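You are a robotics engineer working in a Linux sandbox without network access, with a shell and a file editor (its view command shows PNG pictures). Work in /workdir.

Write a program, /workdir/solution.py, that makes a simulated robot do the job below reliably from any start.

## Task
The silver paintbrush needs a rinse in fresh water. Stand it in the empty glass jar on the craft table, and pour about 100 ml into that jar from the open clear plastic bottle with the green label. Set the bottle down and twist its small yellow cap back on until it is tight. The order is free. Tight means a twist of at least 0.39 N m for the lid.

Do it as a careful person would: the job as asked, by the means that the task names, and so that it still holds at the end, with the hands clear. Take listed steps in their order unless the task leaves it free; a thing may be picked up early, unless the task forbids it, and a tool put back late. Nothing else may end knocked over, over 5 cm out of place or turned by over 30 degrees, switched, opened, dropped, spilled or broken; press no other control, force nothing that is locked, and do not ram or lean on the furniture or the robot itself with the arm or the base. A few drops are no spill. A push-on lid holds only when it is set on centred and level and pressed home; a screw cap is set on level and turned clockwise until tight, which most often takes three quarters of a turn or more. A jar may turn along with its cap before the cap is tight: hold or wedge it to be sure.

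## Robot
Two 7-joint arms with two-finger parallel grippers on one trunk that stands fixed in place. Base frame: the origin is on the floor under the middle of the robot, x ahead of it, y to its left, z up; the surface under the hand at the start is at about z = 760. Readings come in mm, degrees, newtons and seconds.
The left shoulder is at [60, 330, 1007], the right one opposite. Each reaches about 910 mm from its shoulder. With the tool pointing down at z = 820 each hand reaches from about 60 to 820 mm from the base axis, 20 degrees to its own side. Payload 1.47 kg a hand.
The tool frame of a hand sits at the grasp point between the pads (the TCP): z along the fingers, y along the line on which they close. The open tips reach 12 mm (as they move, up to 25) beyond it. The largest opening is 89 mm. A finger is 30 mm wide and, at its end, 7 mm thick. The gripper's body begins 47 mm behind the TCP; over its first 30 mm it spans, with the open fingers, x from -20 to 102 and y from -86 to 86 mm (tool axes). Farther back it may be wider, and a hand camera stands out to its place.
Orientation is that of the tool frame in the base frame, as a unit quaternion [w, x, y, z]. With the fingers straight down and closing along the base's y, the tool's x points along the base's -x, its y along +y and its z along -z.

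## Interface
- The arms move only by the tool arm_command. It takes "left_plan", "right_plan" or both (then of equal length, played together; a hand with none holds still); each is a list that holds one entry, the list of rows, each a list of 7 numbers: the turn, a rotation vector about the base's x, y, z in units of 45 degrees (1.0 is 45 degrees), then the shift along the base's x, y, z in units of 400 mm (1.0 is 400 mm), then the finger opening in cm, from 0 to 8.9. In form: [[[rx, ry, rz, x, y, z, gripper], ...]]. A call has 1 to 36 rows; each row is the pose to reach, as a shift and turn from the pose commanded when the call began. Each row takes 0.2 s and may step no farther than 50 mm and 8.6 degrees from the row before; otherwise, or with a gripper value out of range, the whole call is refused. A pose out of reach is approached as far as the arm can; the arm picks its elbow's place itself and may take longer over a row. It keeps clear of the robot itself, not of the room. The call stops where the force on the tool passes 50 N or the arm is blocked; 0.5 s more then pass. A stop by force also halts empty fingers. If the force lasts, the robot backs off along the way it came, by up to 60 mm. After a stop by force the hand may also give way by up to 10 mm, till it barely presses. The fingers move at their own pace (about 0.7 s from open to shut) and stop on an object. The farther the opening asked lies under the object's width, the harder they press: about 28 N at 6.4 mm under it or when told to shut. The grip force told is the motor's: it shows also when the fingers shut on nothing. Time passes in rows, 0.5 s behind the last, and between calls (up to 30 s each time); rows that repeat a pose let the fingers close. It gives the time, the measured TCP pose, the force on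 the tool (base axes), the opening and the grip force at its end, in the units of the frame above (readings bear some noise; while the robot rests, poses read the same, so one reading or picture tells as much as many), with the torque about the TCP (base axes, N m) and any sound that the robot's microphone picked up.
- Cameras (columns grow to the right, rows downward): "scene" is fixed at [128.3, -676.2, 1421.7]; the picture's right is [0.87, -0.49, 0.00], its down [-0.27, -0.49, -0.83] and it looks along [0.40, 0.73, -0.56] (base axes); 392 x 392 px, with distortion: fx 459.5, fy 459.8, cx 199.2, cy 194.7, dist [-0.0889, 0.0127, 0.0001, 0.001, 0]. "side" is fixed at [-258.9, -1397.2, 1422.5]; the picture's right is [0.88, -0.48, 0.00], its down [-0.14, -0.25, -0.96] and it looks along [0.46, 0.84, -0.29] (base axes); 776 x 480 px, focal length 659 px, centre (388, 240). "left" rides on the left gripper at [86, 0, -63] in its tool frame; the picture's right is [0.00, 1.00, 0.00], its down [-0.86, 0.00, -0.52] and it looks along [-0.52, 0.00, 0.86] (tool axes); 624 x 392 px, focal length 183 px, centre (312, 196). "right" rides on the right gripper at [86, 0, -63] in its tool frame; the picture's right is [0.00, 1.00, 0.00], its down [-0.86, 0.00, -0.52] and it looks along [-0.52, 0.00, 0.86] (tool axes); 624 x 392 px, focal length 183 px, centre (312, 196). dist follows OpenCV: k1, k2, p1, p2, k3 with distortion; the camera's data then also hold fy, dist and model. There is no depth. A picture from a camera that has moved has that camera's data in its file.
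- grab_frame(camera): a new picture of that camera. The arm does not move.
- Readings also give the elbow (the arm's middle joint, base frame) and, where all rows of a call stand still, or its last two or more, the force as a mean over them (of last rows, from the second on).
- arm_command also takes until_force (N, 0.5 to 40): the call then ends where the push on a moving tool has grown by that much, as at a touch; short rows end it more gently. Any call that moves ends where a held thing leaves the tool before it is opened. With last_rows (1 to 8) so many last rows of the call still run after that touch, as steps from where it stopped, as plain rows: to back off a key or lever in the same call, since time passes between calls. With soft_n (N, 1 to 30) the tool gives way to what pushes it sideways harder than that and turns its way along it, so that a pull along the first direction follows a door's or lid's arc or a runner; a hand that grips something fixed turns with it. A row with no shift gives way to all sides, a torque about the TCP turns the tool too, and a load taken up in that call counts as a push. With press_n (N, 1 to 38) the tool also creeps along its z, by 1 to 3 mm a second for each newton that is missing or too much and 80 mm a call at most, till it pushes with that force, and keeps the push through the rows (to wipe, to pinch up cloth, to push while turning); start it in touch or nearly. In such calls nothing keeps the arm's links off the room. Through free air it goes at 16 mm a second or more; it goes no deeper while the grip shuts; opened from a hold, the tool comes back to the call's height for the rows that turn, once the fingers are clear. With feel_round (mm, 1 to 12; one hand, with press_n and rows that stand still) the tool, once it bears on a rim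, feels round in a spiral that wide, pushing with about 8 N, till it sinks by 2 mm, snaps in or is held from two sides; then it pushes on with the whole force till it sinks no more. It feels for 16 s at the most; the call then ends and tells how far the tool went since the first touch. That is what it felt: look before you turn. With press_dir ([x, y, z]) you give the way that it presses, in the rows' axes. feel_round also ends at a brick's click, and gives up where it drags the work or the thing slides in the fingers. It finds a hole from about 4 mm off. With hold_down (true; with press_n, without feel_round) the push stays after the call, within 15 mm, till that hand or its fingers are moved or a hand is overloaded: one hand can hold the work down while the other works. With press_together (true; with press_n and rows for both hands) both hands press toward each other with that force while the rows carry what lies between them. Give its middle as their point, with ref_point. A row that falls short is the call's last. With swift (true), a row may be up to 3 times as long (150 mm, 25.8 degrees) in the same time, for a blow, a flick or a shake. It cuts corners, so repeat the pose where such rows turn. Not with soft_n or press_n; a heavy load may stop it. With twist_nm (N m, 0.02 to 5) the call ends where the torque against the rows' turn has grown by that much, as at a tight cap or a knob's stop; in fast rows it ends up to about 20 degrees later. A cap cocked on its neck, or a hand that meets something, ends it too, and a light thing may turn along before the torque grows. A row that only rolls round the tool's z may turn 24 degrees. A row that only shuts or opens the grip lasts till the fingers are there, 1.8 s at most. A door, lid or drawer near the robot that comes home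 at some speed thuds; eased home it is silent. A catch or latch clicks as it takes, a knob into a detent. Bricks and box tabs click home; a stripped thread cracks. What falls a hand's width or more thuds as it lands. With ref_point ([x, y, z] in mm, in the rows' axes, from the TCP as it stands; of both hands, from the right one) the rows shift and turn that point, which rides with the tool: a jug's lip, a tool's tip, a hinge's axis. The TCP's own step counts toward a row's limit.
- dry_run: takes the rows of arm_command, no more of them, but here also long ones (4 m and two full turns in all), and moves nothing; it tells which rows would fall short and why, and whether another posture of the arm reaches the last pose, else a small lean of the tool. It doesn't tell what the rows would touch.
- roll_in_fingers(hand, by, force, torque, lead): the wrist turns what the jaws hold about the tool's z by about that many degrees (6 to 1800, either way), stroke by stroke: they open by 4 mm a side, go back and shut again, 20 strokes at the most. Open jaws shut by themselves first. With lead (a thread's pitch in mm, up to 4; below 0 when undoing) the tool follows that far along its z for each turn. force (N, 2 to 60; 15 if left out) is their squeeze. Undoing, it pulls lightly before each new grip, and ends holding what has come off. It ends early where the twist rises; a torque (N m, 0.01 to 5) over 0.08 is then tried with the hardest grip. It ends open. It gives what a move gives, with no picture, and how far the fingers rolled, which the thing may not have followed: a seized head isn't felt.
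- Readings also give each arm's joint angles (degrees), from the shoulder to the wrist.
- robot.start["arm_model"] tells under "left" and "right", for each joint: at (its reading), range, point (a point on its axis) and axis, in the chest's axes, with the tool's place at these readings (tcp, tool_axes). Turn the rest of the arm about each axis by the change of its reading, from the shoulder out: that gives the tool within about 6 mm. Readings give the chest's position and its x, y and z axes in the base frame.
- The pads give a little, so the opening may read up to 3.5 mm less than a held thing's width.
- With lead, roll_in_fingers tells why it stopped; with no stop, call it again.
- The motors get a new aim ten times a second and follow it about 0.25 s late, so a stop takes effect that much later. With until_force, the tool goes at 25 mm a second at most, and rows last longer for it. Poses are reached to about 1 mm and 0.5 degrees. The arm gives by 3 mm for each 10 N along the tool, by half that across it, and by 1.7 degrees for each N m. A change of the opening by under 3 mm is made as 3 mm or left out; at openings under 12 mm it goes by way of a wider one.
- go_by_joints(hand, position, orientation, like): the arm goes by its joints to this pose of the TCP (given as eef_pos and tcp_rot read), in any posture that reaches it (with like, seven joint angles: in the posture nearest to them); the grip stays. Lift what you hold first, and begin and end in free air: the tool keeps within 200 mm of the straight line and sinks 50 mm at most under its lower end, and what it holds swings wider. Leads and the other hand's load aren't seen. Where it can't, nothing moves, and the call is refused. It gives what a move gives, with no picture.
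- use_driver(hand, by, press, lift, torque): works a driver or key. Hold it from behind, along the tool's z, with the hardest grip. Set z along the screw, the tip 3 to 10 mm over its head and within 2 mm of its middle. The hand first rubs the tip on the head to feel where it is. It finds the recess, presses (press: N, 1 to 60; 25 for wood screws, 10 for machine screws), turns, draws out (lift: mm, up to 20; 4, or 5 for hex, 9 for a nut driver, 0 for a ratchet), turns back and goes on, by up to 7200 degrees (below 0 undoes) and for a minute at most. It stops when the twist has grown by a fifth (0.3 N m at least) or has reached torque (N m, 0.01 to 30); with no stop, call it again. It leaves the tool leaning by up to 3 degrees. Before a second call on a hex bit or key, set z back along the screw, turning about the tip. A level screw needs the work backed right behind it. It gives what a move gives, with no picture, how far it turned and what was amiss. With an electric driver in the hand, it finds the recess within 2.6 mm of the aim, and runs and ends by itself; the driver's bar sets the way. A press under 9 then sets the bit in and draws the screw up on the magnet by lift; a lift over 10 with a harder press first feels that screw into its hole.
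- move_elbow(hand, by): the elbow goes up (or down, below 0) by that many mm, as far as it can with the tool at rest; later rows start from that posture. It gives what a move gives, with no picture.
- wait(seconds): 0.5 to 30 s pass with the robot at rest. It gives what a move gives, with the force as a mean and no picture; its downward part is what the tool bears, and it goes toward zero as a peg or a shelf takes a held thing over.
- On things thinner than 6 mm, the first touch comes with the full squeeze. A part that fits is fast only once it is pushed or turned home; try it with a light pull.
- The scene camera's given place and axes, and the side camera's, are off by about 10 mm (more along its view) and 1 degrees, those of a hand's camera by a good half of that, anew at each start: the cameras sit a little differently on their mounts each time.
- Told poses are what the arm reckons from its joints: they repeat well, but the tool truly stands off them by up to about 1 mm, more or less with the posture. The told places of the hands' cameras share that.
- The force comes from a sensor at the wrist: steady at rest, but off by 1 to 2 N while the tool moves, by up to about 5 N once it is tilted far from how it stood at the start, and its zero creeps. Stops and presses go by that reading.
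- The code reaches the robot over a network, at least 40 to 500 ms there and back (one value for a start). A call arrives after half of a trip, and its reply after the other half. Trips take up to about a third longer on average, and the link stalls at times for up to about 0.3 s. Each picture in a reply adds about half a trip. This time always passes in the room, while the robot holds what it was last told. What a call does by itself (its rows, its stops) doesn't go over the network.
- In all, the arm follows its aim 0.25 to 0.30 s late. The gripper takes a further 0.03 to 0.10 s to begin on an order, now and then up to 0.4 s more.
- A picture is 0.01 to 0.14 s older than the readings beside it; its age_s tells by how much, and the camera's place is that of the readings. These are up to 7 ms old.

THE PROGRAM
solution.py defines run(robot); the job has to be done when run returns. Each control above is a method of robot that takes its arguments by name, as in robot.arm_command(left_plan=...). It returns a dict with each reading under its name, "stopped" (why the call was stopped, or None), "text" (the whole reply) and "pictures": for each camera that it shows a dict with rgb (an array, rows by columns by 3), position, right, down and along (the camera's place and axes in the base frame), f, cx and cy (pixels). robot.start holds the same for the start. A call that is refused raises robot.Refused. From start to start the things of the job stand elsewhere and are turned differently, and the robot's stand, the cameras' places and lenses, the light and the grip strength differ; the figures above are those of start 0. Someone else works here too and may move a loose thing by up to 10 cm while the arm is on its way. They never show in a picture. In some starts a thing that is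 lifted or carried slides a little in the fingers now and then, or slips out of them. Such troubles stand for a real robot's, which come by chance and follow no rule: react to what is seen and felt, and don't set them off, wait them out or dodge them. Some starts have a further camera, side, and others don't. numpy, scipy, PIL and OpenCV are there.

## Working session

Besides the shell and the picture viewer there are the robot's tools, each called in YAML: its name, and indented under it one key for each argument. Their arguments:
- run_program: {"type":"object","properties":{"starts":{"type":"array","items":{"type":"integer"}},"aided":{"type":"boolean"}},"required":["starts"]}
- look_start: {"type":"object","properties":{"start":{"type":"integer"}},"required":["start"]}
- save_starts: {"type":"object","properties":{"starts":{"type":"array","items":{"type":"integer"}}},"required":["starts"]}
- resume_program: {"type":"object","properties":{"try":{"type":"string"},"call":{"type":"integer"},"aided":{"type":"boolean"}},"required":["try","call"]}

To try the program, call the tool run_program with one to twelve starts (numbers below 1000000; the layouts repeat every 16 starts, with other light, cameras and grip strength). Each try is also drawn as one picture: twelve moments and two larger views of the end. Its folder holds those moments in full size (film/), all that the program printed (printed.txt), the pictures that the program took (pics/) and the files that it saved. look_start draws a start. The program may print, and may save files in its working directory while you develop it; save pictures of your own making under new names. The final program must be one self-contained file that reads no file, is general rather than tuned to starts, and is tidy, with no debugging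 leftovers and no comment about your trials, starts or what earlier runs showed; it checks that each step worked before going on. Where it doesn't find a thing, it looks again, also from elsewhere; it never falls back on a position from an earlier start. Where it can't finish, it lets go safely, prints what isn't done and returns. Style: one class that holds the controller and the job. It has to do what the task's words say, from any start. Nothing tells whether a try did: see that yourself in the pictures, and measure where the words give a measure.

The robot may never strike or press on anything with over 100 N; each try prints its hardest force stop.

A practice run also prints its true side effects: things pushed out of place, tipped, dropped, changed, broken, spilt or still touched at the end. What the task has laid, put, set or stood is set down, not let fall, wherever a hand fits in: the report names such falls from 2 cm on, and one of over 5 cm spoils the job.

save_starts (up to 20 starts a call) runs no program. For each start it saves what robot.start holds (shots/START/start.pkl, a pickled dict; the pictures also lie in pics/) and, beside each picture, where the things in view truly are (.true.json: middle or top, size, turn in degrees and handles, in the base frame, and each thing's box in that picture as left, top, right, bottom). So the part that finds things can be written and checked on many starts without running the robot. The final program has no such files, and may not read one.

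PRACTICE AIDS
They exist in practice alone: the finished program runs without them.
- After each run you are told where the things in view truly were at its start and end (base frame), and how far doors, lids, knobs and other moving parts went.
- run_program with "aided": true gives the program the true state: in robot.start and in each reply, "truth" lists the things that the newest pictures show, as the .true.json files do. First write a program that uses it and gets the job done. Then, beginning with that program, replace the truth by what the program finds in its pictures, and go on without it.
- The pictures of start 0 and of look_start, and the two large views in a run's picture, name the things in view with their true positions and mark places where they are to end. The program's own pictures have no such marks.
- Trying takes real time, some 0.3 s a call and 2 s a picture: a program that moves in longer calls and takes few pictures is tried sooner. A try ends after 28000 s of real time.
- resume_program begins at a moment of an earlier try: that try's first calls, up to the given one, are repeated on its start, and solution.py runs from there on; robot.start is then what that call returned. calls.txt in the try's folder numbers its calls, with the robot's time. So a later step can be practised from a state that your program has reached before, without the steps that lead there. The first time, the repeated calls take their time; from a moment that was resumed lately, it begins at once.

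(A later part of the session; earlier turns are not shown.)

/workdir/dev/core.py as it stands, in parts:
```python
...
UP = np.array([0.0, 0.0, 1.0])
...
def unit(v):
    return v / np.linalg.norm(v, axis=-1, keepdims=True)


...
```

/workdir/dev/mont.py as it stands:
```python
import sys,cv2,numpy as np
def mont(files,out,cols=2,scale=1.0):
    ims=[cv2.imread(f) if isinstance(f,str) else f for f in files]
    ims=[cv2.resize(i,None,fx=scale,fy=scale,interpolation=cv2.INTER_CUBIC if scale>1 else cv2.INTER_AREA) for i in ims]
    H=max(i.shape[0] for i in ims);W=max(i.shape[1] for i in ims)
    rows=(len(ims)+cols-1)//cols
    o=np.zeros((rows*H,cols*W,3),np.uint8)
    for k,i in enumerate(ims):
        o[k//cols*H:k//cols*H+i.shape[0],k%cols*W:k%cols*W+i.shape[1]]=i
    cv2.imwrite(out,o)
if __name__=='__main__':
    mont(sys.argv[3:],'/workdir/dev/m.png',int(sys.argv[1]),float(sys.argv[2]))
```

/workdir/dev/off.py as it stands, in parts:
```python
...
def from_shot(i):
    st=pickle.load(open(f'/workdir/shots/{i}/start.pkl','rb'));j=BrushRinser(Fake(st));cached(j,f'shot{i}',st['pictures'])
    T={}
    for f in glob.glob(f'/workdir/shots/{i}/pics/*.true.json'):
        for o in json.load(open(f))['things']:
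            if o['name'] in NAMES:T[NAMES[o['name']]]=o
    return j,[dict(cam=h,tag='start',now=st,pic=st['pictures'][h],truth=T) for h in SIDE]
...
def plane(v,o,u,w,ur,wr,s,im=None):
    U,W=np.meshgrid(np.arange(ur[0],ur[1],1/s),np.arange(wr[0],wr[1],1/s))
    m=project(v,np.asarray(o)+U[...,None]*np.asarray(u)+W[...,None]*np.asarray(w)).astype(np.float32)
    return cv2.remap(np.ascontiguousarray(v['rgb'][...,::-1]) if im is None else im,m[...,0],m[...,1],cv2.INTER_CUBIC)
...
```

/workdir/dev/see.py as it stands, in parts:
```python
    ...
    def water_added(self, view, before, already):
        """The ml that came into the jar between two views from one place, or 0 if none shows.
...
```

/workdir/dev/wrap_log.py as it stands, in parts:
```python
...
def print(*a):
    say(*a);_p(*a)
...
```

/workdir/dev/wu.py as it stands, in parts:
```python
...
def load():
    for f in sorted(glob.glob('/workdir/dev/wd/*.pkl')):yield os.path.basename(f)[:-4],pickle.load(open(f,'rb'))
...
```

```bash
cd /workdir/dev; cat cam.py see.py
```

```text
    # ---------------------------------------------------------------- cameras

    def calibrate(self, hand, picture):
        """Find how a hand's camera sits on its mount, from the outline of the open fingers."""
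        grey = picture["rgb"].mean(2)
        starts, ends = FINGER_EDGES[:, :1], FINGER_EDGES[:, 1:]
        points = (starts + np.linspace(0, 1, 8)[:, None] * (ends - starts)).reshape(-1, 3)
        ways = np.repeat((ends - starts)[:, 0], 8, 0)
        points, ways = np.r_[points, points * [1, -1, 1]], np.r_[ways, ways * [-1, 1, -1]]

        def pixels(shift, spin, spots=points):
            view = {"place": MOUNT, "axes": Rotation.from_rotvec(spin, degrees=True).as_matrix() @ MOUNT_AXES,
                    "f": picture["f"], "centre": np.array([picture["cx"], picture["cy"]]) - 0.5}
            return project(view, spots - shift)

        error = np.zeros(6)
        normals = unit(pixels(0, error[3:], points + 0.01 * ways) - pixels(0, error[3:])) @ [[0, -1], [1, 0]]
        steps = np.arange(-21, 22, 1.5)
        shifts = np.array(list(product(steps[3:-3], steps[3:-3], steps))) @ MOUNT_AXES
        spots, shades = pixels(shifts[:, None], error[3:]), np.log(gaussian_filter(grey, 1) + 10)
        contrast = sample(shades, spots + 3 * normals) - sample(shades, spots - 3 * normals)
        error[:3] = shifts[np.clip(contrast, -0.6, 0.6).mean(1).argmax()]

        for reach in (5, 2.5, 2.5):
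            spots = pixels(error[:3], error[3:])
            offsets, rises = strongest_rise(gaussian_filter(grey, 0.7), spots, normals, reach)
            edges = spots + offsets[:, None] * normals
            seen = (rises > 8) & (spots[:, 1] < len(grey) - 4)

            def misses(guess):
                miss = np.sum((pixels(guess[:3], guess[3:]) - edges) * normals, 1) * seen / 0.5
                return np.r_[np.sign(miss) * np.sqrt(np.log1p(miss ** 2)), guess / [5, 5, 7, 0.4, 0.4, 0.4]]

            error = least_squares(misses, error).x
        self.mount_error[hand] = error

    def view(self, hand, picture):
        """A picture's brightness and colours, with the true place and axes of its camera."""
        told = np.array([picture["right"], picture["down"], picture["along"]])
        error = self.mount_error[hand]
        logs = np.log(picture["rgb"].astype(np.float32) + 8)
        light = logs.mean(2)
        colour = logs - light[..., None]
        greyish = (np.abs(colour).max(2) < 0.15) & (light > 4.2) & (light < 5.45)
        if greyish.mean() > 0.01:
            colour -= np.median(colour[greyish], 0)
        green = gaussian_filter(colour[..., 1] - colour[..., 0], 0.7)
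        yellow = gaussian_filter(colour[..., 1] - colour[..., 2], 0.6)
        golden = np.interp(-green / np.maximum(yellow, 0.1), [0.03, 0.1, 0.4, 0.6], [0, 1, 1, 0])
        plain = (np.interp(np.hypot(green, yellow), [0.1, 0.25], [1, 0])
                 * np.interp(light - np.median(light), [-0.4, -0.15], [0, 1]))
        return {"place": self.pose(hand)[0] + told.T @ MOUNT_AXES @ (MOUNT + error[:3]),
                "axes": Rotation.from_rotvec(error[3:], degrees=True).as_matrix() @ told,
                "f": picture["f"], "centre": np.array([picture["cx"], picture["cy"]]) - 0.5,
                "light": light, "white": gaussian_filter(logs.min(2), 0.5), "green": green, "yellow": yellow, "plain": plain,
                "gold": golden * np.clip((yellow - 0.1) / 0.6, 0, 1)}

    def look(self, hand):
        return self.view(hand, self.call("grab_frame", camera=hand)["pictures"][hand])

    # ---------------------------------------------------------------- finding things

    @staticmethod
    def read(view, layer, points):
        """A layer of the view at points in the room; not a number outside the picture."""
        uv = project(view, points)
        return map_coordinates(view[layer], [uv[..., 1], uv[..., 0]], order=1, cval=np.nan)

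    @staticmethod
    def outline(view, places, radius, low, high):
        """Points round the silhouettes of upright cylinders."""
        toward = view["place"] - places
        facing = np.degrees(np.arctan2(toward[:, 1:2], toward[:, :1]))
        seen = np.degrees(np.arccos(np.minimum(radius / np.hypot(toward[:, :1], toward[:, 1:2]), 1)))
        arc, side = np.linspace(-0.9, 0.9, 10), np.linspace(0.2, 0.8, 3)
        angles = facing + np.hstack([seen * arc, 180 + (180 - seen) * arc, seen * np.repeat([1, -1], 3)])
        heights = low + (high - low) * np.r_[0 * arc, 0 * arc + 1, side, side]
        return places[:, None] + radius * heading(angles) + heights[:, None] * UP

    def edge(self, view, layer, places, radius, low, high, margin):
        """A layer just inside and just outside the silhouettes of upright cylinders."""
        return [self.read(view, layer, self.outline(view, places, radius + m, low - m, high + m))
                for m in (-margin, margin)]

    def match_jar(self, view, places, margin):
        inside, outside = self.edge(view, "green", places, 41.5, 2, JAR_HEIGHT, margin)
        pale = np.interp(inside, [0.16, 0.25], [1, 0]) * np.interp(outside, [-0.15, -0.06], [0.4, 1])
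        return np.nan_to_num(np.clip((inside - outside) / 0.07, -1, 1) * pale).mean(1)

    def match_gold(self, view, places, margin, low, high):
        inside, outside = self.edge(view, "yellow", places, CAP_RADIUS + 0.4, low, high, margin)
        step = (inside - outside) / (np.abs(inside) + np.abs(outside) + 0.3)
        gold = self.read(view, "gold", self.outline(view, places, CAP_RADIUS - 4, low + 2, high - 1))
        return np.nan_to_num(step).mean(1) * np.minimum(3 * np.nan_to_num(gold).mean(1), 1)

    def match_cap(self, view, places, margin):
        around = np.nan_to_num(self.read(view, "light", self.outline(view, places, 25, 0, CAP_HEIGHT)))
        return self.match_gold(view, places, margin, 0, CAP_HEIGHT - 1.2) / (1 + 3 * around.std(1))

    def match_capped(self, view, places, margin):
        return self.match_gold(view, places, margin, COLLAR_HEIGHT - 2, LIP_HEIGHT + 5)

    def match_bottle(self, view, places, margin):
        """A thin yellow ring at the collar's height, best with a pale label below it."""
        circle = heading(np.arange(0, 360, 12))
        collar, *beside = (self.read(view, "yellow", places[:, None] + radius * circle + COLLAR_HEIGHT * UP)
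                           for radius in (15, 19 + margin, 12 - margin))
        ring = np.nan_to_num(np.tanh((collar - np.maximum(*beside)) / 0.18)).mean(1)
        below, label, above = (self.read(view, "light", self.outline(view, places, 30, z, z)[:, 2:8])
                               for z in (50, 90, 128))
        pale = np.nan_to_num(np.clip((label - np.maximum(below, above)) / 0.12, -1, 1)).mean(1)
        return ring * (1 + 0.4 * np.maximum(pale, 0))

    def best_place(self, match, views, middle, reach, coarse):
        """The place on the table where a thing fits the views best, and how well it fits."""
        for step in (coarse, coarse / 3, 0.4):
            xs, ys = (np.arange(-half, half + 0.01, step) for half in np.broadcast_to(reach, 2))
            places = middle + np.stack(np.meshgrid(xs, ys, 0), -1).reshape(-1, 3)
            fits = []
            for view in views:
                margin = max(0.7 * step, 1.2 * np.linalg.norm(middle - view["place"]) / view["f"])
                fits.append(np.concatenate([match(view, part, min(margin, 6))
                                            for part in np.array_split(places, len(places) // 5000 + 1)]))
            best = np.sum(np.maximum(fits, 0) ** (2 if step == coarse else 1), 0).argmax()
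            middle, reach = places[best], 1.4 * step
        return middle, np.array(fits)[:, best]

    def match_brush(self, view, ends, alongs, margin):
        """A white ridge that starts as a point on a calm ground and thickens along its way.

        In bright light it stands out on one side only, against its shadow.
        """
        steps = np.r_[-14:0:4, 2:30:5, 35:141:7][:, None]
        points = ends[:, None] + steps * alongs[:, None]
        sideways = unit(np.cross(alongs, view["place"] - ends))[:, None]
        half = np.interp(steps, [0, 100], [1.3, 5.3])
        drops = [self.read(view, "white", points + side * np.maximum(half - margin, 0) * sideways)
                 - self.read(view, "white", points + side * (half + margin) * sideways)
                 for side in (1, -1)]
        ridge = np.minimum(*drops) + 0.2 * np.clip(np.maximum(*drops), 0, 0.2)
        ridge = np.nan_to_num(np.tanh(ridge / 0.06))
        point = ridge[:, 4:10].mean(1) - np.maximum(ridge[:, :4], 0).mean(1) / 2
        ground = np.hstack([self.read(view, "plain", points[:, :12:2] + k * sideways)
                            for k in (-18, -9, 9, 18)])
        bare = np.nan_to_num(ground).mean(1) ** 2
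        return np.sqrt(np.maximum(point, 0)) * ridge[:, 10:].mean(1) * (0.5 + 0.5 * bare)

    def best_brush(self, views, middle, reach, pitches):
        """The handle's end and the direction that fit the views best, and how well they fit."""
        def lying(end, yaw, pitch):
            return end, unit(heading(yaw) + np.tan(np.radians(pitch))[..., None] * UP)

        def fits(view, guesses):
            margin = 1.2 * np.linalg.norm(middle - view["place"]) / view["f"]
            parts = np.array_split(guesses, len(guesses) // 10000 + 1)
            return np.concatenate([self.match_brush(view, *lying(part[:, :3], *part[:, 3:].T), margin)
                                   for part in parts])

        view = views[-1]
        ridges = cv2.morphologyEx(gaussian_filter(view["white"], 0.6), cv2.MORPH_TOPHAT, np.ones((7, 7)))
        pixels = np.argwhere((ridges > 0.03) & (gaussian_filter(view["plain"], 4) > 0.65))[:, ::-1]
        rays = np.c_[(pixels - view["centre"]) / view["f"], np.ones(len(pixels))] @ view["axes"]
        ends = view["place"] + rays * (TABLE + 2 - view["place"][2]) / np.minimum(rays[:, 2:], -0.01)
        ends = ends[np.all(np.abs(ends - middle)[:, :2] < reach, 1)]
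        ends = np.r_[ends[::len(ends) // 6000 + 1], [middle]]
        yaws = np.arange(0, 360, 4)
        guesses = np.c_[np.repeat(ends, len(yaws), 0), np.tile(yaws, len(ends))]
        guesses = np.c_[guesses, np.full(len(guesses), pitches[0])]
        leaders = guesses[np.argsort(fits(view, guesses))[-60 // len(pitches):]]
        for step in (1.5, 0.8, 0.4):
            grid = np.arange(-2, 2.1) * step
            guesses = np.array([
                [*best[:3] + 3 * a * heading(best[3]) + b * heading(best[3] + 90), best[3] + c, pitch]
                for best in leaders for a, b, c, pitch in product(grid, grid, np.r_[grid, grid / 2], pitches)])
            marks = np.array([fits(view, guesses) for view in views])
            leaders = guesses[[marks.sum(0).argmax()]]
        return *lying(leaders[0, :3], *leaders[0, 3:]), marks[:, marks.sum(0).argmax()]

    def water_added(self, view, before, already):
        """The ml that came into the jar between two views from one place, or 0 if none shows.

        Water lights up the near wall a little, from the former level to the present one. Above
        that band, as far as the far wall, its surface is dark or mirrors bright lights.
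        """
        toward = view["place"] - self.at["jar"]
        arc = heading(np.degrees(np.arctan2(toward[1], toward[0])) + np.arange(-54, 55, 3))
        heights = np.arange(-6, 85, 0.25)
        wall = self.at["jar"] + JAR_RADIUS * arc + heights[:, None, None] * UP
        rays = wall - view["place"]
        across = -2 * JAR_RADIUS * np.sum(rays * arc, -1) / np.sum(rays[..., :2] ** 2, -1)
        far_heights = np.maximum(heights[:, None] + across * rays[..., 2], heights[0])
        change = sample(gaussian_filter(view["light"] - before["light"], 0.6), project(view, wall))
        change -= np.percentile(change, 35)
        band = np.interp(change, [0.05, 0.13, 0.36, 0.5], [-1, 1, 1, 0])
        surface = np.interp(change, [-0.12, -0.04, 0.04, 0.12, 0.36, 0.5], [0.5, -0.1, -0.1, 0.3, 0.3, 1.2])
        behind = np.histogram(far_heights, np.r_[heights, JAR_HEIGHT], weights=surface)[0]
        lit = np.cumsum(band.sum(1))
        level_fits = lit + np.cumsum(behind - surface.sum(1))
        former = np.abs(heights - JAR_FLOOR - already / ML_PER_MM + 1.5) < 4.5
        low = np.argmin(np.where(former, lit, np.inf))
        return max(ML_PER_MM * (heights[low + level_fits[low:].argmax()] - heights[low]) - 4, 0)

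    def shows_open_side(self, view):
        """A cap that lies open side up has a bright rim round a dark inside."""
        rim, inside = (self.read(view, "light", self.at["cap"] + CAP_HEIGHT * UP
                                 + radius * heading(np.arange(0, 360, 15))) for radius in (14.5, 8))
        return np.median(rim) - np.median(inside) > 0.15

    def bottle_has_slid(self, hand):
        """The collar fills much of the hand's own picture only once the bottle has slid far down."""
        return np.sum(self.look(hand)["gold"][:, 170:455] > 0.6) > 1000 or self.width(hand) < 55

    def follow_collar(self, view, hand):
        """Note how far the collar of the held bottle has crept from its place in the hand."""
        place, tool = self.pose(hand)
        up, ahead = unit(np.array([[1, 0, -DIP], [DIP, 0, 1]]))
        creeps = np.array(list(product(np.arange(-39, 7, 1.5), np.arange(-30, 10, 1.5)))) @ [up, ahead]
        circle = heading(np.arange(0, 360, 15))[:, :2] @ [ahead, [0, 1, 0]]
        middles = (COLLAR_HEIGHT - GRIP_HEIGHT) * up - GRIP_DEPTH * ahead + creeps
        ring = place + (middles[:, None] + 15 * circle) @ tool.T
        sideways = unit(np.cross(np.cross(up, circle) @ tool.T, ring - view["place"]))
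        collar, *beside = (self.read(view, "yellow", ring + k * sideways) for k in (0, 7, -7))
        fits = np.nan_to_num(np.tanh((collar - np.mean(beside, 0)) / 0.5)).mean(1)
        creep = creeps[fits.argmax()]
        rival = fits[np.linalg.norm(creeps - creep, axis=1) > 15].max()
        if fits.max() > max(0.27, 1.4 * rival) and np.linalg.norm(creep - self.creep) > 6:
            self.creep = creep

    def brush_stands(self, view, before):
        """Tell whether a slim thing that leans from floor to rim has come into the jar."""
        change = dict(view, white=view["white"] - before["white"])
        out, fits = heading(np.arange(0, 360, 3))[:, None], []
        for foot, rim in product((-38, -34, -30), (28, 32, 36)):
            along = unit((rim - foot) * out + (JAR_HEIGHT - JAR_FLOOR) * UP)
            line = self.at["jar"] + foot * out + JAR_FLOOR * UP + np.arange(50, 191, 5)[:, None] * along
            sideways = 9 * unit(np.cross(along, view["place"] - line))
            on, *off = (self.read(change, "white", line + k * sideways) for k in (0, 1, -1))
            ridge = np.maximum(on - np.maximum(*off), np.minimum(*off) - on)
            fits.append(np.nan_to_num(np.tanh(ridge / 0.06)).mean(1).max())
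        return max(fits) > 0.55

    def cap_sits_on_neck(self, view):
        return self.best_place(self.match_capped, [view], self.at["bottle"], 6, 4)[1][0] > 0.45

    def locate(self, name, views, near):
        """Look for a thing near its last place or all over the table; tell whether it was seen.

        A faint match counts where the thing was expected; elsewhere it leaves the place in doubt.
        """
        middle, reach = (self.at[name], 125) if near else (TABLE_MIDDLE, TABLE_REACH)
        kind = "capped" if name == "bottle" and self.capped else name
        faint, clear, step = FITS[kind]
        if name == "brush":
            place, along, fits = self.best_brush(views, middle, reach, [5])
        else:
            place, fits = self.best_place(getattr(self, "match_" + kind), views, middle, reach, step)
        expected = near and np.linalg.norm(place - middle) < LEEWAY[name]
        if fits.max() < (faint if expected else clear):
            self.unsure.add(name)
            return False
        if name == "brush":
            self.brush_views = (self.brush_views if expected else []) + views
            if expected:
                _, along, _ = self.best_brush(self.brush_views, place, 10, np.arange(0, 17, 1.5))
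            self.brush_along = along
        self.at[name] = place
        self.unsure.discard(name)
        return True

    def survey(self, name):
        """Views from one lookout after another, beginning near a thing's last place."""
        last = self.at.get(name, TABLE_MIDDLE)
        remote = np.linalg.norm(LOOKOUTS - last[:2], axis=1) + self.dice.uniform(0, 150 * self.variety, len(LOOKOUTS))
        for spot in LOOKOUTS[remote.argsort()]:
            hand = "left" if spot[1] > 0 else "right"
            options = [{"way": [(np.r_[spot, TABLE + 310], self.leaning(180 + swing, 0))] * 2,
                        "cost": abs(swing) / 20} for swing in range(-60, 61, 30)]
            plans = self.plan(hand, options, OPEN, [])
            if plans:
                self.enter(plans)
                view = self.look(hand)
                self.park(hand)
                yield view

    def find(self, *names):
        """Look all over the table for the things whose places are in doubt."""
        for name in [name for name in names if name in self.unsure]:
            for view in self.survey(name):
                if name == "cap" and self.cap_sits_on_neck(view):
                    self.capped = True
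                    break
                if self.locate(name, [view], False):
                    if name == "cap":
                        self.cap_flipped = self.shows_open_side(view)
                    break
            else:
                if name == "bottle" and self.capped:
                    self.capped, self.turned = False, 0.0
                    self.unsure.add("cap")
                    raise RuntimeError("the bottle is not seen with its cap on")
                raise LookupError(f"the {name} is nowhere to be seen")

    def confirm(self, hand, name):
        """Look at a thing once more and refine its place, which must still suit the plan."""
        view, before = self.look(hand), self.at[name]
        if not self.locate(name, [view], True):
            self.poor_views.append(view["place"])
            raise RuntimeError(f"the {name} is not seen where it was")
        if np.linalg.norm(self.at[name] - before) >= LEEWAY[name]:
            raise RuntimeError(f"the {name} is not where it was")
        if name == "cap" and np.linalg.norm(view["place"] - before) < 240:
            expected, self.cap_flipped = self.cap_flipped, self.shows_open_side(view)
            if self.cap_flipped != expected:
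                raise RuntimeError("the cap lies the other way up")
        return view
```

```bash
cd /workdir/dev; cat job.py
```

```text
    # ---------------------------------------------------------------- handling

    def note_exit(self, hand, opening, out=None):
        """Remember how a hand gets clear: it opens, then takes a way out or just backs off and up."""
        self.exits.pop(hand, None)
        self.exits[hand] = {"opening": opening, "out": out, "carried": []}

    def withdraw(self, hand):
        """Put back what the hand still carries, let go and park."""
        way = self.exits.pop(hand)
        if way["carried"]:
            hold, *onward = way["carried"]
            self.move(hand, onward[::-1], step=25, swing=5)
            self.touch(hand, hold[0] - 10 * UP, 4)
        self.grip(hand, way["opening"])
        height = max(290, self.aim[hand][0][2] - TABLE + 100)
        self.move(hand, way["out"] or self.from_above(*self.aim[hand], height)[1::-1], step=20)
        if way["carried"]:
            self.locate(way["thing"], [self.look(hand)], True)
        self.park(hand)
        self.grip(hand, OPEN)

    def take(self, name, plans, opening, widths, eye=None):
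        """Grip a thing, looking at it twice on the way there; return the plan that was followed."""
        plan = self.enter(plans)
        hand = plan["hand"]
        way = [self.aim[hand]]
        self.note_exit(hand, opening, way[::-1])
        self.confirm(eye or hand, name)
        self.grip(hand, opening)
        for pose in plan["approach"]()[1:-1]:
            self.descend(hand, pose)
            way.append(pose)
            self.note_exit(hand, opening, way[::-1])
        self.confirm(eye or hand, name)
        hold = plan["approach"]()[-1]
        self.move(hand, [hold], step=5, until_force=6)
        if np.linalg.norm(self.aim[hand][0] - hold[0]) > 5:
            raise RuntimeError(f"the fingers did not get round the {name}")
        if not widths[0] < self.grip(hand, 0) < widths[1]:
            raise RuntimeError(f"the fingers missed the {name}")
        return plan

    def check_hold(self, hand, name):
        if self.width(hand) < {"bottle": 20, "cap": 27, "brush": 3}[name]:
            self.note_exit(hand, self.exits[hand]["opening"])
            self.unsure.add(name)
            raise RuntimeError(f"the {name} has slipped out")

    def carry(self, hand, name, poses, step=30):
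        """Move a gripped thing, remembering the way back."""
        self.exits[hand]["thing"] = name
        for pose in poses:
            self.exits[hand]["carried"].append(self.aim[hand])
            try:
                self.go(hand, [pose], step=step, swing=6)
            finally:
                self.check_hold(hand, name)

    def watch_jar(self, work, things):
        """Bring the free hand's camera beside the jar; return that hand and its view."""
        hand = OTHER[work["hand"]]
        above, post = self.enter(self.watch_plans(work, things))["way"]
        self.note_exit(hand, OPEN, [above])
        self.confirm(hand, "jar")
        self.descend(hand, post)
        return hand, self.confirm(hand, "jar")

    # ---------------------------------------------------------------- the water

    def dose(self, hand, watcher, pose_at):
        """Tip the bottle little by little while the other hand's camera watches the level."""
        before, already = self.confirm(watcher, "jar"), self.poured
        tilt, readings, forces = POUR_READY, [(self.now["t"], already)], []

        def gauge():
            view = self.look(watcher)
            place, fits = self.best_place(self.match_jar, [view], self.at["jar"], 12, 4)
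            if fits[0] < 0.25 or np.linalg.norm(place - self.at["jar"]) > 8:
                self.unsure.add("jar")
                raise RuntimeError("the jar has moved")
            self.follow_collar(view, hand)
            forces.append(self.now[hand + "_wrist_force"][2])
            weighed = ML_PER_NEWTON * (np.mean(forces[-3:]) - np.mean(forces[:6]))
            added = self.water_added(view, before, already)
            if added or weighed > 70:
                self.poured = already + (added or weighed)
            readings.append((self.now["t"], self.poured))
            since, earlier = readings[-3:][0]
            return max(self.poured - earlier, 0) / max(self.now["t"] - since, 1)

        rate = 0
        try:
            while self.poured < 0.92 * DOSE:
                while self.poured + 1.2 * rate < DOSE - 2:
                    if tilt > 104:
                        raise LookupError("no more water comes out of the bottle")
                    flowing = self.poured > already + 10
                    if not flowing:
                        tilt += 3 if tilt < 72 else 1.5
                    elif rate < 4:
                        tilt += 0.7 if self.poured < 0.6 * DOSE else 0.4
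                    self.go(hand, [pose_at(tilt)] * (2 if flowing else 7))
                    rate = gauge()
                self.go(hand, [pose_at(tilt - 10)] * 12, swing=5)
                gauge()
                tilt, rate = tilt - 1.5, 0
        finally:
            self.move(hand, [pose_at(max(tilt - 10, POUR_READY)), pose_at(POUR_READY)], step=15, swing=5)

    def pour(self):
        self.find("bottle", "jar")
        self.creep = np.zeros(3)
        plan = self.take("bottle", self.pour_plans(), OPEN, (55, 65))
        hand, pose_at = plan["hand"], partial(self.pour_pose, plan["angle"])

        def bring(poses):
            self.carry(hand, "bottle", poses, step=22)
            if self.bottle_has_slid(hand):
                raise RuntimeError("the bottle has slid in the fingers")

        bring([self.shifted(hand, 140 * UP)])
        bring([pose_at(0)])
        watcher, _ = self.watch_jar(plan, ["jar"])
        bring([pose_at(tilt) for tilt in (0, 12, 25, 37, 45, POUR_READY)])
        self.dose(hand, watcher, pose_at)

    # ---------------------------------------------------------------- the cap

    def fetch_cap(self, goal, hands):
        """Pick the cap up and hold it with its underside at the goal."""
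        plan = self.take("cap", self.cap_plans(goal, hands), 50, (28, 35))
        hand = plan["hand"]
        hold, tool = self.aim[hand]
        self.carry(hand, "cap", [(hold + 20 * UP, tool), *plan["way"][3:]], step=45)
        return plan

    def make_room_for_cap(self):
        """Move the cap to where a hand has room to tip it over."""
        here, costs = self.at["cap"], []
        spots = [np.array([x, y, TABLE]) for x in (300, 360, 420) for y in range(-240, 301, 60)]
        for spot in spots:
            self.at["cap"] = spot
            costs.append(self.least_cost(self.flip_plans()) + np.linalg.norm(spot - here) / 100)
        self.at["cap"] = here
        spot = spots[np.argmin(costs)]
        in_the_way = any(np.linalg.norm(np.cross(self.at[name] - here, unit(spot - here))) < 110
                         and 0 < (self.at[name] - here) @ (spot - here) for name in SOLIDS)
        plan = self.fetch_cap(spot + (240 if in_the_way else 30) * UP, SIDE)
        hand = plan["hand"]
        self.carry(hand, "cap", [self.cap_grip(spot + 20 * UP, plan["angle"], plan["lean"])])
        self.touch(hand, self.aim[hand][0] - 35 * UP, 3)
        self.note_exit(hand, 50)
        self.at["cap"] = spot

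    def tip_cap(self):
        """Turn the cap closed side up: a quarter turn onto its edge, a new grip and another."""
        plans = self.flip_plans()
        if self.least_cost(plans) > 4 + self.variety:
            return self.make_room_for_cap()
        plan = self.take("cap", plans, 50, (28, 35))
        hand, angle = plan["hand"], plan["angle"]
        self.note_exit(hand, 50)
        self.unsure.add("cap")
        for upright in (False, True):
            poses = self.quarter_turn(angle, upright)
            if upright:
                near, hold = self.from_above(*poses[0], 0)[1:]
                self.go(hand, [self.shifted(hand, 35 * UP)], step=10)
                self.go(hand, [(near[0] + 10 * UP, near[1])], step=15, swing=6)
                self.move(hand, [near, hold], step=4, until_force=4)
                self.grip(hand, 0)
                self.check_hold(hand, "cap")
            self.move(hand, poses[1:-1], step=15, swing=6)
            self.move(hand, poses[-1:], step=2, swing=2, until_force=3)
            self.check_hold(hand, "cap")
            self.grip(hand, 50)

    def right_cap(self):
        """See to it that the cap lies closed side up."""
        for _ in range(4):
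            self.find("cap")
            if self.capped or not self.cap_flipped:
                return
            self.tip_cap()
            self.withdraw_all()
        raise RuntimeError("the cap could not be turned over")

    def seat_cap(self, plan):
        """Set the cap on the neck. It is on once it sits well below its height on the lip."""
        hand = plan["hand"]
        self.confirm(hand, "bottle")
        place, tool = self.over_neck(plan["angle"], plan["lean"], 8)
        heights = []
        for spot in (place + 5 * heading(plan["angle"]), place):
            self.carry(hand, "cap", [(np.r_[self.aim[hand][0][:2], spot[2]], tool), (spot, tool)], step=10)
            self.move(hand, [(spot - 30 * UP, tool)], step=1.5, until_force=3)
            self.check_hold(hand, "cap")
            heights.append(self.pose(hand)[0][2])
        if heights[0] - heights[1] < 4.5:
            rows = {hand + "_plan": [self.rows(hand, [self.aim[hand]] * 3, self.aim[hand])]}
            self.call("arm_command", **rows, press_n=9, feel_round=5, press_dir=[0, 0, -1])
            self.aim[hand] = self.pose(hand)
        if not 4.5 <= heights[0] - self.pose(hand)[0][2] < 12:
            self.exits[hand]["carried"].append((place, tool))
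            raise RuntimeError("the cap did not sink onto the neck")
        self.capped = True
        self.note_exit(hand, 50)
        self.grip(hand, 50)
        self.move(hand, self.from_above(*self.aim[hand], 340)[1::-1], step=20)

    def roll_cap(self, hand, angle):
        """Screw the cap down, or up by an angle below zero; return why the turning stopped."""
        reply = self.call("roll_in_fingers", hand=hand, by=angle, force=20, torque=TIGHT,
                          lead=3 if angle > 0 else -3)
        self.aim[hand], self.opening[hand] = self.pose(hand), self.width(hand)
        self.turned += reply["fingers rolled"]
        return reply["stopped"] or ""

    def tighten(self, hand):
        plan = self.enter(self.twist_plans(hand))
        self.note_exit(hand, 50, plan["way"][:1])
        self.confirm(hand, "bottle")
        self.grip(hand, 50)
        self.descend(hand, plan["approach"]()[1])
        self.confirm(hand, "bottle")
        hold = plan["approach"]()[2]
        self.note_exit(hand, 50)
        self.move(hand, [hold], step=5, until_force=4)
        if np.linalg.norm(self.aim[hand][0] - hold[0]) > 3:
            raise RuntimeError("the fingers did not get round the cap")
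        why = self.roll_cap(hand, 720)
        slipped_at = re.search(r"about ([\d.]+) N m", why)
        twist = TIGHT if "torque asked for" in why else float(slipped_at[1]) if slipped_at else 0
        if twist < 0.85 * TIGHT or self.width(hand) < 42:
            raise RuntimeError(f"the cap did not come tight: {why}")
        if self.turned < 140:
            self.roll_cap(hand, -self.turned - 30)
            self.turned = 0.0
            raise RuntimeError("the cap jammed before it was screwed down")

    def close_bottle(self):
        self.find("bottle", "jar")
        if not self.capped:
            self.right_cap()
        twists = [plan for hand in SIDE for plan in self.twist_plans(hand)[:1]
                  if self.hold_plans(OTHER[hand], plan)]
        if self.capped:
            plan = self.enter(twists)
            self.note_exit(plan["hand"], OPEN, plan["way"][:1])
        else:
            plan = self.fetch_cap(self.at["bottle"] + (LIP_HEIGHT + 40) * UP, [twist["hand"] for twist in twists])
        hand = plan["hand"]
        twist = next(twist for twist in twists if twist["hand"] == hand)
        self.take("bottle", self.hold_plans(OTHER[hand], twist), OPEN, (55, 65), eye=hand)
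        if not self.capped:
            self.seat_cap(plan)
        self.tighten(hand)

    # ---------------------------------------------------------------- the brush

    def stand_brush(self):
        self.unsure.add("brush")
        self.find("bottle", "jar", "brush")
        plan = self.take("brush", self.brush_plans("left") + self.brush_plans("right"), 30, (3, 14))
        hand = plan["hand"]
        way = partial(self.stand_way, *self.brush_in(self.aim[hand]), plan["angle"])
        self.carry(hand, "brush", self.exits[hand]["out"] + way()[:1], step=35)
        watcher, before = self.watch_jar(plan, list(SOLIDS))
        self.carry(hand, "brush", way()[1:2], step=25)
        self.confirm(watcher, "jar")
        over, inside, down, *out = way()[1:]
        self.carry(hand, "brush", [over])
        self.exits[hand]["carried"].append(over)
        self.move(hand, [inside, down], step=4, swing=2, until_force=3)
        self.check_hold(hand, "brush")
        if np.linalg.norm(self.aim[hand][0] - down[0]) > 40:
            raise RuntimeError("the brush did not go into the jar")
        self.confirm(watcher, "jar")
        self.note_exit(hand, 30, out)
        self.withdraw(hand)
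        if not self.brush_stands(self.confirm(watcher, "jar"), before):
            raise RuntimeError("the brush is not seen in the jar")

    # ---------------------------------------------------------------- the job

    def withdraw_all(self):
        for hand in list(self.exits)[::-1]:
            try:
                self.withdraw(hand)
            except (RuntimeError, self.robot.Refused) as trouble:
                print(f"The {hand} hand could not be parked: {trouble}")

    def attempt(self, step):
        """Try a step again and again, by other ways each time; return what kept it from working."""
        for count in range(ATTEMPTS):
            self.variety = 0.4 * min(count, 4)
            try:
                return step()
            except LookupError as lack:
                return str(lack)
            except (RuntimeError, self.robot.Refused) as setback:
                trouble = str(setback)
            finally:
                self.withdraw_all()
        return trouble

    def run(self):
        views = []
        for hand in SIDE:
            picture = self.robot.start["pictures"][hand]
            self.calibrate(hand, picture)
            views.append(self.view(hand, picture))
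        for name in ("jar", "bottle", "cap"):
            self.locate(name, views, False)
        for hand in SIDE:
            self.note_exit(hand, OPEN, [self.aim[hand]])
        self.withdraw_all()
        for step, goal in ((self.pour, "pouring 100 ml into the jar"),
                           (self.close_bottle, "screwing the cap on"),
                           (self.stand_brush, "standing the brush in the jar")):
            trouble = self.attempt(step)
            if trouble:
                print(f"Not done: {goal} ({trouble}).")


def run(robot):
    BrushRinser(robot).run()
```

```bash
cd /workdir/dev; cat wd.py; echo -----; cat wg.py; echo ----; cat wv.py; echo ----; cat wrap_log.py; echo ----; cat wrap_mid.py; echo ---; cat wf.py; ls wd; ls ../runs | tail -30
```

```text
# extract cropped pour data
from off import *
for run in [r for r in RUNS if r[:3]>='015']:
    if os.path.exists(f'wd/{run}.pkl'):continue
    j,L=from_run(run)
    B=[i for i,l in enumerate(L) if l['tag']=='confirm<dose']
    if not B:continue
    b=B[-1];G=[i for i,l in enumerate(L) if l['tag'] in('gauge<dose','dose<pour') and i>b]
    if not G:continue
    c=L[G[0]]['at']['jar'];vb=V(j,L[b]);u=project(vb,np.r_[ring(c,55,-10),ring(c,55,110)]);lo=np.maximum(u.min(0).astype(int)-4,0);hi=u.max(0).astype(int)+4
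    def keep(v):
        o={k:v[k] for k in('place','axes','f')};o['centre']=v['centre']-lo
        for k in('light','rgb','green','yellow'):o[k]=v[k][lo[1]:hi[1],lo[0]:hi[0]].copy()
        return o
    hand=OTHER[L[b]['cam']]
    pickle.dump(dict(jar=c,true=tp(L[b],'jar') if 'jar' in L[b]['truth'] else c,before=keep(vb),views=[keep(V(j,L[g])) for g in G],t=[L[g]['now']['t'] for g in G],F=[L[g]['now'][hand+'_wrist_force'][2] for g in G]),open(f'wd/{run}.pkl','wb'))
-----
from off import *
from wu import load
import sys
def added(jar,view,before,already,dbg=False):
    toward = view["place"] - jar
    facing = np.degrees(np.arctan2(toward[1], toward[0]))
    arc, heights = heading(facing + np.arange(-54, 55, 3)), np.arange(-6, 85, 0.25)
    wall = jar + JAR_RADIUS * arc + heights[:, None, None] * UP
    rays = wall - view["place"]
    far = heights[:, None] - 2 * JAR_RADIUS * np.sum(rays * arc, -1) * rays[..., 2] / np.sum(rays[..., :2] ** 2, -1)
    change = gaussian_filter(view["light"] - before["light"], 0.6)
    around = jar + 50 * heading(facing + np.arange(-100, 101, 2))
    d = sample(change, project(view, wall))
    bg=np.percentile(d,35)
    d-=bg
    band = np.interp(d, [0.05, 0.13, 0.36, 0.5], [-1, 1, 1, 0])
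    surface = np.interp(d, [-0.12, -0.04, 0.04, 0.12, 0.36, 0.5], [0.5, -0.1, -0.1, 0.3, 0.3, 1.2])
    lit = np.cumsum(band.sum(1))
    top = lit + np.cumsum(np.histogram(np.maximum(far,heights[0]), np.r_[heights,99], weights=surface)[0] - surface.sum(1))
    former = np.abs(heights - JAR_FLOOR - already / ML_PER_MM + 1.5) < 4.5
    low = np.argmin(np.where(former, lit, np.inf))
    high=low + top[low:].argmax()
    ml=max(ML_PER_MM * (heights[high] - heights[low]) - 4, 0)
    if dbg:return ml,heights[low],heights[high],bg,np.median(d[low+2:max(high-2,low+3)]),np.median(d[-60:])
    return ml
if __name__=='__main__':
  j,_=from_shot(0)
  for n,D in load():
    j.at['jar']=D['jar']
    new=[added(D['jar'],v,D['before'],0) for v in D['views']];old=[j.water_added(v,D['before'],0) for v in D['views']]
    k=max(0,min(np.argmax(np.array(new)>0),np.argmax(np.array(old)>0))-1)
    print(n,np.array(added(D['jar'],D['views'][-1],D['before'],0,True)))
    print('   new',*np.int32(new[k:]));print('   old',*np.int32(old[k:]))
----
from off import *
import sys
# wv.py run:k1,k2.. (indices into gauge list, negative ok)
ims=[]
for a in sys.argv[1:]:
    run,ks=a.split(':');j,L=from_run(run)
    G=[i for i,l in enumerate(L) if l['tag']=='gauge<dose'];b=[i for i,l in enumerate(L) if l['tag']=='confirm<dose'][-1];G=[g for g in G if g>b]
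    vb=V(j,L[b]);c=L[G[0]]['at']['jar'];P=np.r_[ring(c,42,0),ring(c,42,70)]
    top=[crop(vb,P,250,[],1.1)];low=[crop(vb,P,250,[ring(c,39.5,4.3,36),ring(c,39.5,24.3,36)],1.1)]
    for k in ks.split(','):
        v=V(j,L[G[int(k)]]);top.append(crop(v,P,250,[],1.1));d=v['light']-vb['light']
        low.append(crop(v,P,250,[],1.1,cv2.cvtColor(np.clip(128+d*300,0,255).astype(np.uint8),8)))
    ims+=top+low
mont(ims,'m.png',len(top),1)
----


import pickle, traceback, time
_f=open('out.txt','w');_p=print
def say(*a):
    _p(*a,file=_f);_f.flush()
def print(*a):
    say(*a);_p(*a)
np.set_printoptions(precision=1,suppress=True,linewidth=200)
NAMES={'rinsing jar':'jar','water bottle':'bottle','lid':'cap','round paintbrush':'brush'}
class Dev(BrushRinser):
    def __init__(s,robot):
        super().__init__(robot);s.log=[];s.T={};s.note(robot.start);s.n=0
        for c in SIDE: s.keep(c,robot.start['pictures'][c],'start',robot.start)
    def keep(s,c,pic,tag,r):
        s.log.append(dict(cam=c,tag=tag,now={k:v for k,v in s.now.items() if k not in('pictures','text','arm_model','truth')},pic=dict(pic),truth=dict(s.T),seen=r.get('truth'),at=dict(s.at)))
    def note(s,r):
        for o in r.get('truth') or []:
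            if o['name'] in NAMES:
                k=NAMES[o['name']];p=s.T.get(k)
                if p is None or np.abs(np.subtract(p['centre'],o['centre'])).max()>1.5 or abs(p.get('tilt',0)-o.get('tilt',0))>1.5:
                    say('      T',k,o['centre'],'yaw',o.get('yaw'),'tilt',o.get('tilt'))
                s.T[k]=o
    def call(s,control,**a):
        try:r=super().call(control,**a)
        except s.robot.Refused as e:
            say('REFUSED',control,e);raise
        s.n+=1
        hs=[h for h in SIDE if h+'_plan' in a or a.get('hand')==h]
        if control=='dry_run':
            if 'fall short' in r['text']:say(s.n,control,r['text'][:150])
        elif hs:
            h=hs[0];say(s.n,control[:3],h[0],r['t'],r[h+'_eef_pos'],'F',r[h+'_wrist_force'],'w',r[h+'_gripper_width'],(r['stopped'] or '')[:90],
                [x for x in r['text'].split('\n') if not x.startswith(('left','right','t:','chest','stopped','truth','head pan','stops so'))] or '')
        s.note(r);return r
    def look(s,hand):
        r=s.call('grab_frame',camera=hand);tag=traceback.extract_stack()[-2].name+'<'+traceback.extract_stack()[-3].name
        s.keep(hand,r['pictures'][hand],tag,r);say('   LOOK',len(s.log)-1,hand,tag);return s.view(hand,r['pictures'][hand])
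    def best_place(s,match,*a):
        p,f=super().best_place(match,*a);k=match.__name__[6:];t=s.T.get({'capped':'bottle'}.get(k,k))
        say('     fit',k,p[:2],np.round(f*100),'err',p[:2]-t['centre'][:2] if t else '');return p,f
    def best_brush(s,*a):
        r=super().best_brush(*a);say('     fit brush',r[0],r[1]*100,r[2]*100);return r
    def water_added(s,*a):
        r=super().water_added(*a);say('     water',round(r,1));return r
    def follow_collar(s,*a):
        c=s.creep;super().follow_collar(*a)
        if c is not s.creep:print('creep',s.creep,s.now['t'])
    def shows_open_side(s,*a):
        r=super().shows_open_side(*a);say('     open side',r);return r
    def dose(s,hand,watcher,pose_at):
        w=lambda:s.call('wait',seconds=8)[hand+'_wrist_force'][2]
        a=w();b=w();p=s.poured;super().dose(hand,watcher,pose_at);w();c=w();v=s.look(watcher);print('weighed',round(102*(c-b)),'drift',round(102*(b-a)),'seen',round(s.poured-p))
    def attempt(s,step):
        def logged():
            say('== STEP',step.__name__,s.now['t'])
            try:return step()
            except (RuntimeError,LookupError,s.robot.Refused) as e:
                print('!',step.__name__,s.n,s.now['t'],str(e)[:90],[f.name for f in traceback.extract_tb(e.__traceback__)][2:]);raise
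        return super().attempt(logged)
def run(robot):
    j=Dev(robot)
    try:j.run()
    except Exception:print(traceback.format_exc())
    print('poured',round(j.poured),'t',j.now['t'],'calls',j.n,'looks',len(j.log))
    pickle.dump(j.log,open('log.pkl','wb'))
----


import pickle, traceback, time
_f=open('out.txt','w');_p=print
def say(*a):
    _p(*a,file=_f);_f.flush()
def print(*a):
    say(*a);_p(*a)
np.set_printoptions(precision=1,suppress=True,linewidth=200)
NAMES={'rinsing jar':'jar','water bottle':'bottle','lid':'cap','round paintbrush':'brush'}
class Dev(BrushRinser):
    def __init__(s,robot):
        super().__init__(robot);s.log=[];s.T={};s.note(robot.start);s.n=0
        for c in SIDE: s.keep(c,robot.start['pictures'][c],'start',robot.start)
    def keep(s,c,pic,tag,r):
        s.log.append(dict(cam=c,tag=tag,now={k:v for k,v in s.now.items() if k not in('pictures','text','arm_model','truth')},pic=dict(pic),truth=dict(s.T),seen=r.get('truth'),at=dict(s.at)))
    def note(s,r):
        for o in r.get('truth') or []:
            if o['name'] in NAMES:
                k=NAMES[o['name']];p=s.T.get(k)
                if p is None or np.abs(np.subtract(p['centre'],o['centre'])).max()>1.5 or abs(p.get('tilt',0)-o.get('tilt',0))>1.5:
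                    say('      T',k,o['centre'],'yaw',o.get('yaw'),'tilt',o.get('tilt'))
                s.T[k]=o
    def call(s,control,**a):
        try:r=super().call(control,**a)
        except s.robot.Refused as e:
            say('REFUSED',control,e);raise
        s.n+=1
        hs=[h for h in SIDE if h+'_plan' in a or a.get('hand')==h]
        if control=='dry_run':
            if 'fall short' in r['text']:say(s.n,control,r['text'][:150])
        elif hs:
            h=hs[0];say(s.n,control[:3],h[0],r['t'],r[h+'_eef_pos'],'F',r[h+'_wrist_force'],'w',r[h+'_gripper_width'],(r['stopped'] or '')[:90],
                [x for x in r['text'].split('\n') if not x.startswith(('left','right','t:','chest','stopped','truth','head pan','stops so'))] or '')
        s.note(r);return r
    def look(s,hand):
        r=s.call('grab_frame',camera=hand);tag=traceback.extract_stack()[-2].name+'<'+traceback.extract_stack()[-3].name
        s.keep(hand,r['pictures'][hand],tag,r);say('   LOOK',len(s.log)-1,hand,tag);return s.view(hand,r['pictures'][hand])
    def best_place(s,match,*a):
        p,f=super().best_place(match,*a);k=match.__name__[6:];t=s.T.get({'capped':'bottle'}.get(k,k))
        say('     fit',k,p[:2],np.round(f*100),'err',p[:2]-t['centre'][:2] if t else '');return p,f
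    def best_brush(s,*a):
        r=super().best_brush(*a);say('     fit brush',r[0],r[1]*100,r[2]*100);return r
    def water_added(s,*a):
        r=super().water_added(*a);say('     water',round(r,1));return r
    def follow_collar(s,*a):
        c=s.creep;super().follow_collar(*a)
        if c is not s.creep:print('creep',s.creep,s.now['t'])
    def shows_open_side(s,*a):
        r=super().shows_open_side(*a);say('     open side',r);return r
    def dose(s,hand,watcher,pose_at):
        w=lambda:s.call('wait',seconds=8)[hand+'_wrist_force'][2]
        a=w();b=w();p=s.poured;super().dose(hand,watcher,pose_at);w();c=w();v=s.look(watcher);print('weighed',round(102*(c-b)),'drift',round(102*(b-a)),'seen',round(s.poured-p))
    def attempt(s,step):
        def logged():
            say('== STEP',step.__name__,s.now['t'])
            try:return step()
            except (RuntimeError,LookupError,s.robot.Refused) as e:
                print('!',step.__name__,s.n,s.now['t'],str(e)[:90],[f.name for f in traceback.extract_tb(e.__traceback__)][2:]);raise
        return super().attempt(logged)
class Mid(Dev):
    hit=False
    def follow_collar(s,*a):
        super().follow_collar(*a)
        if s.poured>45 and not s.hit:
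            s.hit=True;raise RuntimeError('test setback at %d'%s.poured)
    def close_bottle(s):pass
    def stand_brush(s):pass
def run(robot):
    j=Mid(robot)
    try:j.run()
    except Exception:print(traceback.format_exc())
    print('poured',round(j.poured),'t',j.now['t'],'calls',j.n,'looks',len(j.log))
    pickle.dump(j.log,open('log.pkl','wb'))
---
from off import *
from wu import load
import sys
ims=[]
for n,D in load():
    v=D['views'][int(sys.argv[1])];c=D['jar'];t=v['place']-c;right=unit(np.cross(UP,t));up=unit(np.cross(t,right))
    d=cv2.cvtColor(np.clip(110+(v['light']-D['before']['light'])*300,0,255).astype(np.uint8),8)
    im=plane(v,c+20*UP,right,-up,(-50,50),(-55,45),2.1,d);el=np.degrees(np.arcsin((t[2]-20)/np.linalg.norm(t)))
    cv2.putText(im,f"{n[1:3]}_{n[9:]} {np.linalg.norm(t):.0f} {el:.0f}",(2,12),0,0.45,(0,0,255),1);ims.append(im)
mont(ims,'m.png',6,1)
015_start0.pkl
015_start5.pkl
016_start0.pkl
016_start18.pkl
016_start19.pkl
016_start20.pkl
016_start23.pkl
016_start24.pkl
016_start9.pkl
017_start22.pkl
017_start25.pkl
017_start26.pkl
017_start27.pkl
017_start28.pkl
017_start29.pkl
017_start30.pkl
017_start31.pkl
017_start33.pkl
017_start34.pkl
018_start27.pkl
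018_start36.pkl
018_start37.pkl
018_start38.pkl
018_start39.pkl
018_start40.pkl
018_start41.pkl
018_start42.pkl
018_start43.pkl
018_start44.pkl
016_start9
017_start22
017_start25
017_start26
017_start27
017_start28
017_start29
017_start30
017_start31
017_start33
017_start34
018_start27
018_start36
018_start37
018_start38
018_start39
018_start40
018_start41
018_start42
018_start43
018_start44
019_start45
019_start46
019_start47
019_start48
019_start49
020_start30
020_start40
020_start42
020_start43
```

```bash
cd /workdir/dev; cat wu.py | head -30; python wd.py; cat > wh.py <<'E'
from off import *
from wu import load
j,_=from_shot(0)
AL={'020_start40':54,'020_start43':46,'020_start42':47,'020_start30':47}
for n,D in load():
    if n[:3]!='020':continue
    j.at['jar']=D['jar']
    print(n,[int(j.water_added(v,D['before'],AL[n])) for v in D['views']])
    print('   F',np.int32(102*(np.array(D['F'])-np.mean(D['F'][:6]))))
E
python wh.py; grep -h "test setback" ../runs/020_*/printed.txt
```

```text
from off import *
import sys
def unroll(D,v,layer='d',az=np.arange(-80,81,1.),hs=np.arange(-4,50,0.25)):
    toward=v['place']-D['jar'];arc=heading(np.degrees(np.arctan2(toward[1],toward[0]))+az)
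    wall=D['jar']+JAR_RADIUS*arc+hs[:,None,None]*UP
    im=v['light']-D['before']['light'] if layer=='d' else v['light']
    return sample(im,project(v,wall))
def load():
    for f in sorted(glob.glob('/workdir/dev/wd/*.pkl')):yield os.path.basename(f)[:-4],pickle.load(open(f,'rb'))
if __name__=='__main__':
    ims=[]
    for n,D in load():
        u=unroll(D,D['views'][int(sys.argv[1])])[::-1];im=cv2.cvtColor(np.clip(110+u*350,0,255).astype(np.uint8),8)
        im=cv2.resize(im,(240,260));cv2.putText(im,n,(2,12),0,0.45,(0,0,255),1)
        for h in range(0,50,5):cv2.line(im,(0,int((50-h)*260/54)),(6 if h%10 else 14,int((50-h)*260/54)),(0,255,255))
        ims.append(im)
    mont(ims,'m.png',5,1)
020_start30 [0, 0, 0, 0, 0, 0, 0, 0, 0, 0, 0, 0, 0, 47, 53, 56]
   F [  1   1   1  11  -8  -8  -8  -8 -18 -18 -28 -18   1  32  42  32]
020_start40 [0, 0, 0, 0, 0, 0, 0, 0, 0, 0, 0, 0, 0, 0, 0, 0, 0, 0, 0, 0]
   F [-16  -6 -16   3  23  13  54  34  13  13   3  13  -6 -16  34  64  95 125 105  95]
020_start42 [0, 0, 0, 0, 0, 0, 0, 0, 0, 0, 0, 0, 0, 26, 37, 42, 43, 44, 46, 47, 54, 57, 58]
   F [ 11   1   1  11   1 -28 -39  -8  -8  -8   1   1   1  11  42  52  22  32  42  22  22  32  52]
020_start43 [0, 0, 0, 0, 0, 0, 0, 0, 0, 0, 0, 0, 0, 0, 0, 0, 0, 0, 0, 0, 0]
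   F [ 15   5   5   5  15 -45 -66 -45 -66 -45 -45 -56 -25 -15 -15  35  86  76 107 117 188]
! pour 72 106.4 test setback at 47 ['dose', 'dose', 'gauge', 'follow_collar']
! pour 90 150.8 test setback at 54 ['dose', 'dose', 'gauge', 'follow_collar']
! pour 72 105.3 test setback at 47 ['dose', 'dose', 'gauge', 'follow_collar']
! pour 119 243.4 test setback at 46 ['dose', 'dose', 'gauge', 'follow_collar']
```

```bash
cd /workdir/dev; cat > wi.py <<'E'
from off import *
from wu import load
import sys
ims=[]
for n,D in load():
    if n[:3]!='020':continue
    c=D['jar'];b=D['before'];t=b['place']-c;right=unit(np.cross(UP,t));up=unit(np.cross(t,right))
    ims.append(plane(b,c+20*UP,right,-up,(-50,50),(-55,45),2.5,b['rgb'][...,::-1].copy()))
    for k in(-7,-5,-3,-1):
        v=D['views'][k]
        d=cv2.cvtColor(np.clip(110+(v['light']-b['light'])*300,0,255).astype(np.uint8),8)
        ims.append(plane(v,c+20*UP,right,-up,(-50,50),(-55,45),2.5,d))
    ims.append(plane(v,c+20*UP,right,-up,(-50,50),(-55,45),2.5,v['rgb'][...,::-1].copy()))
mont(ims,'m.png',6,1)
E
python wi.py
```

```text
(no output)
```

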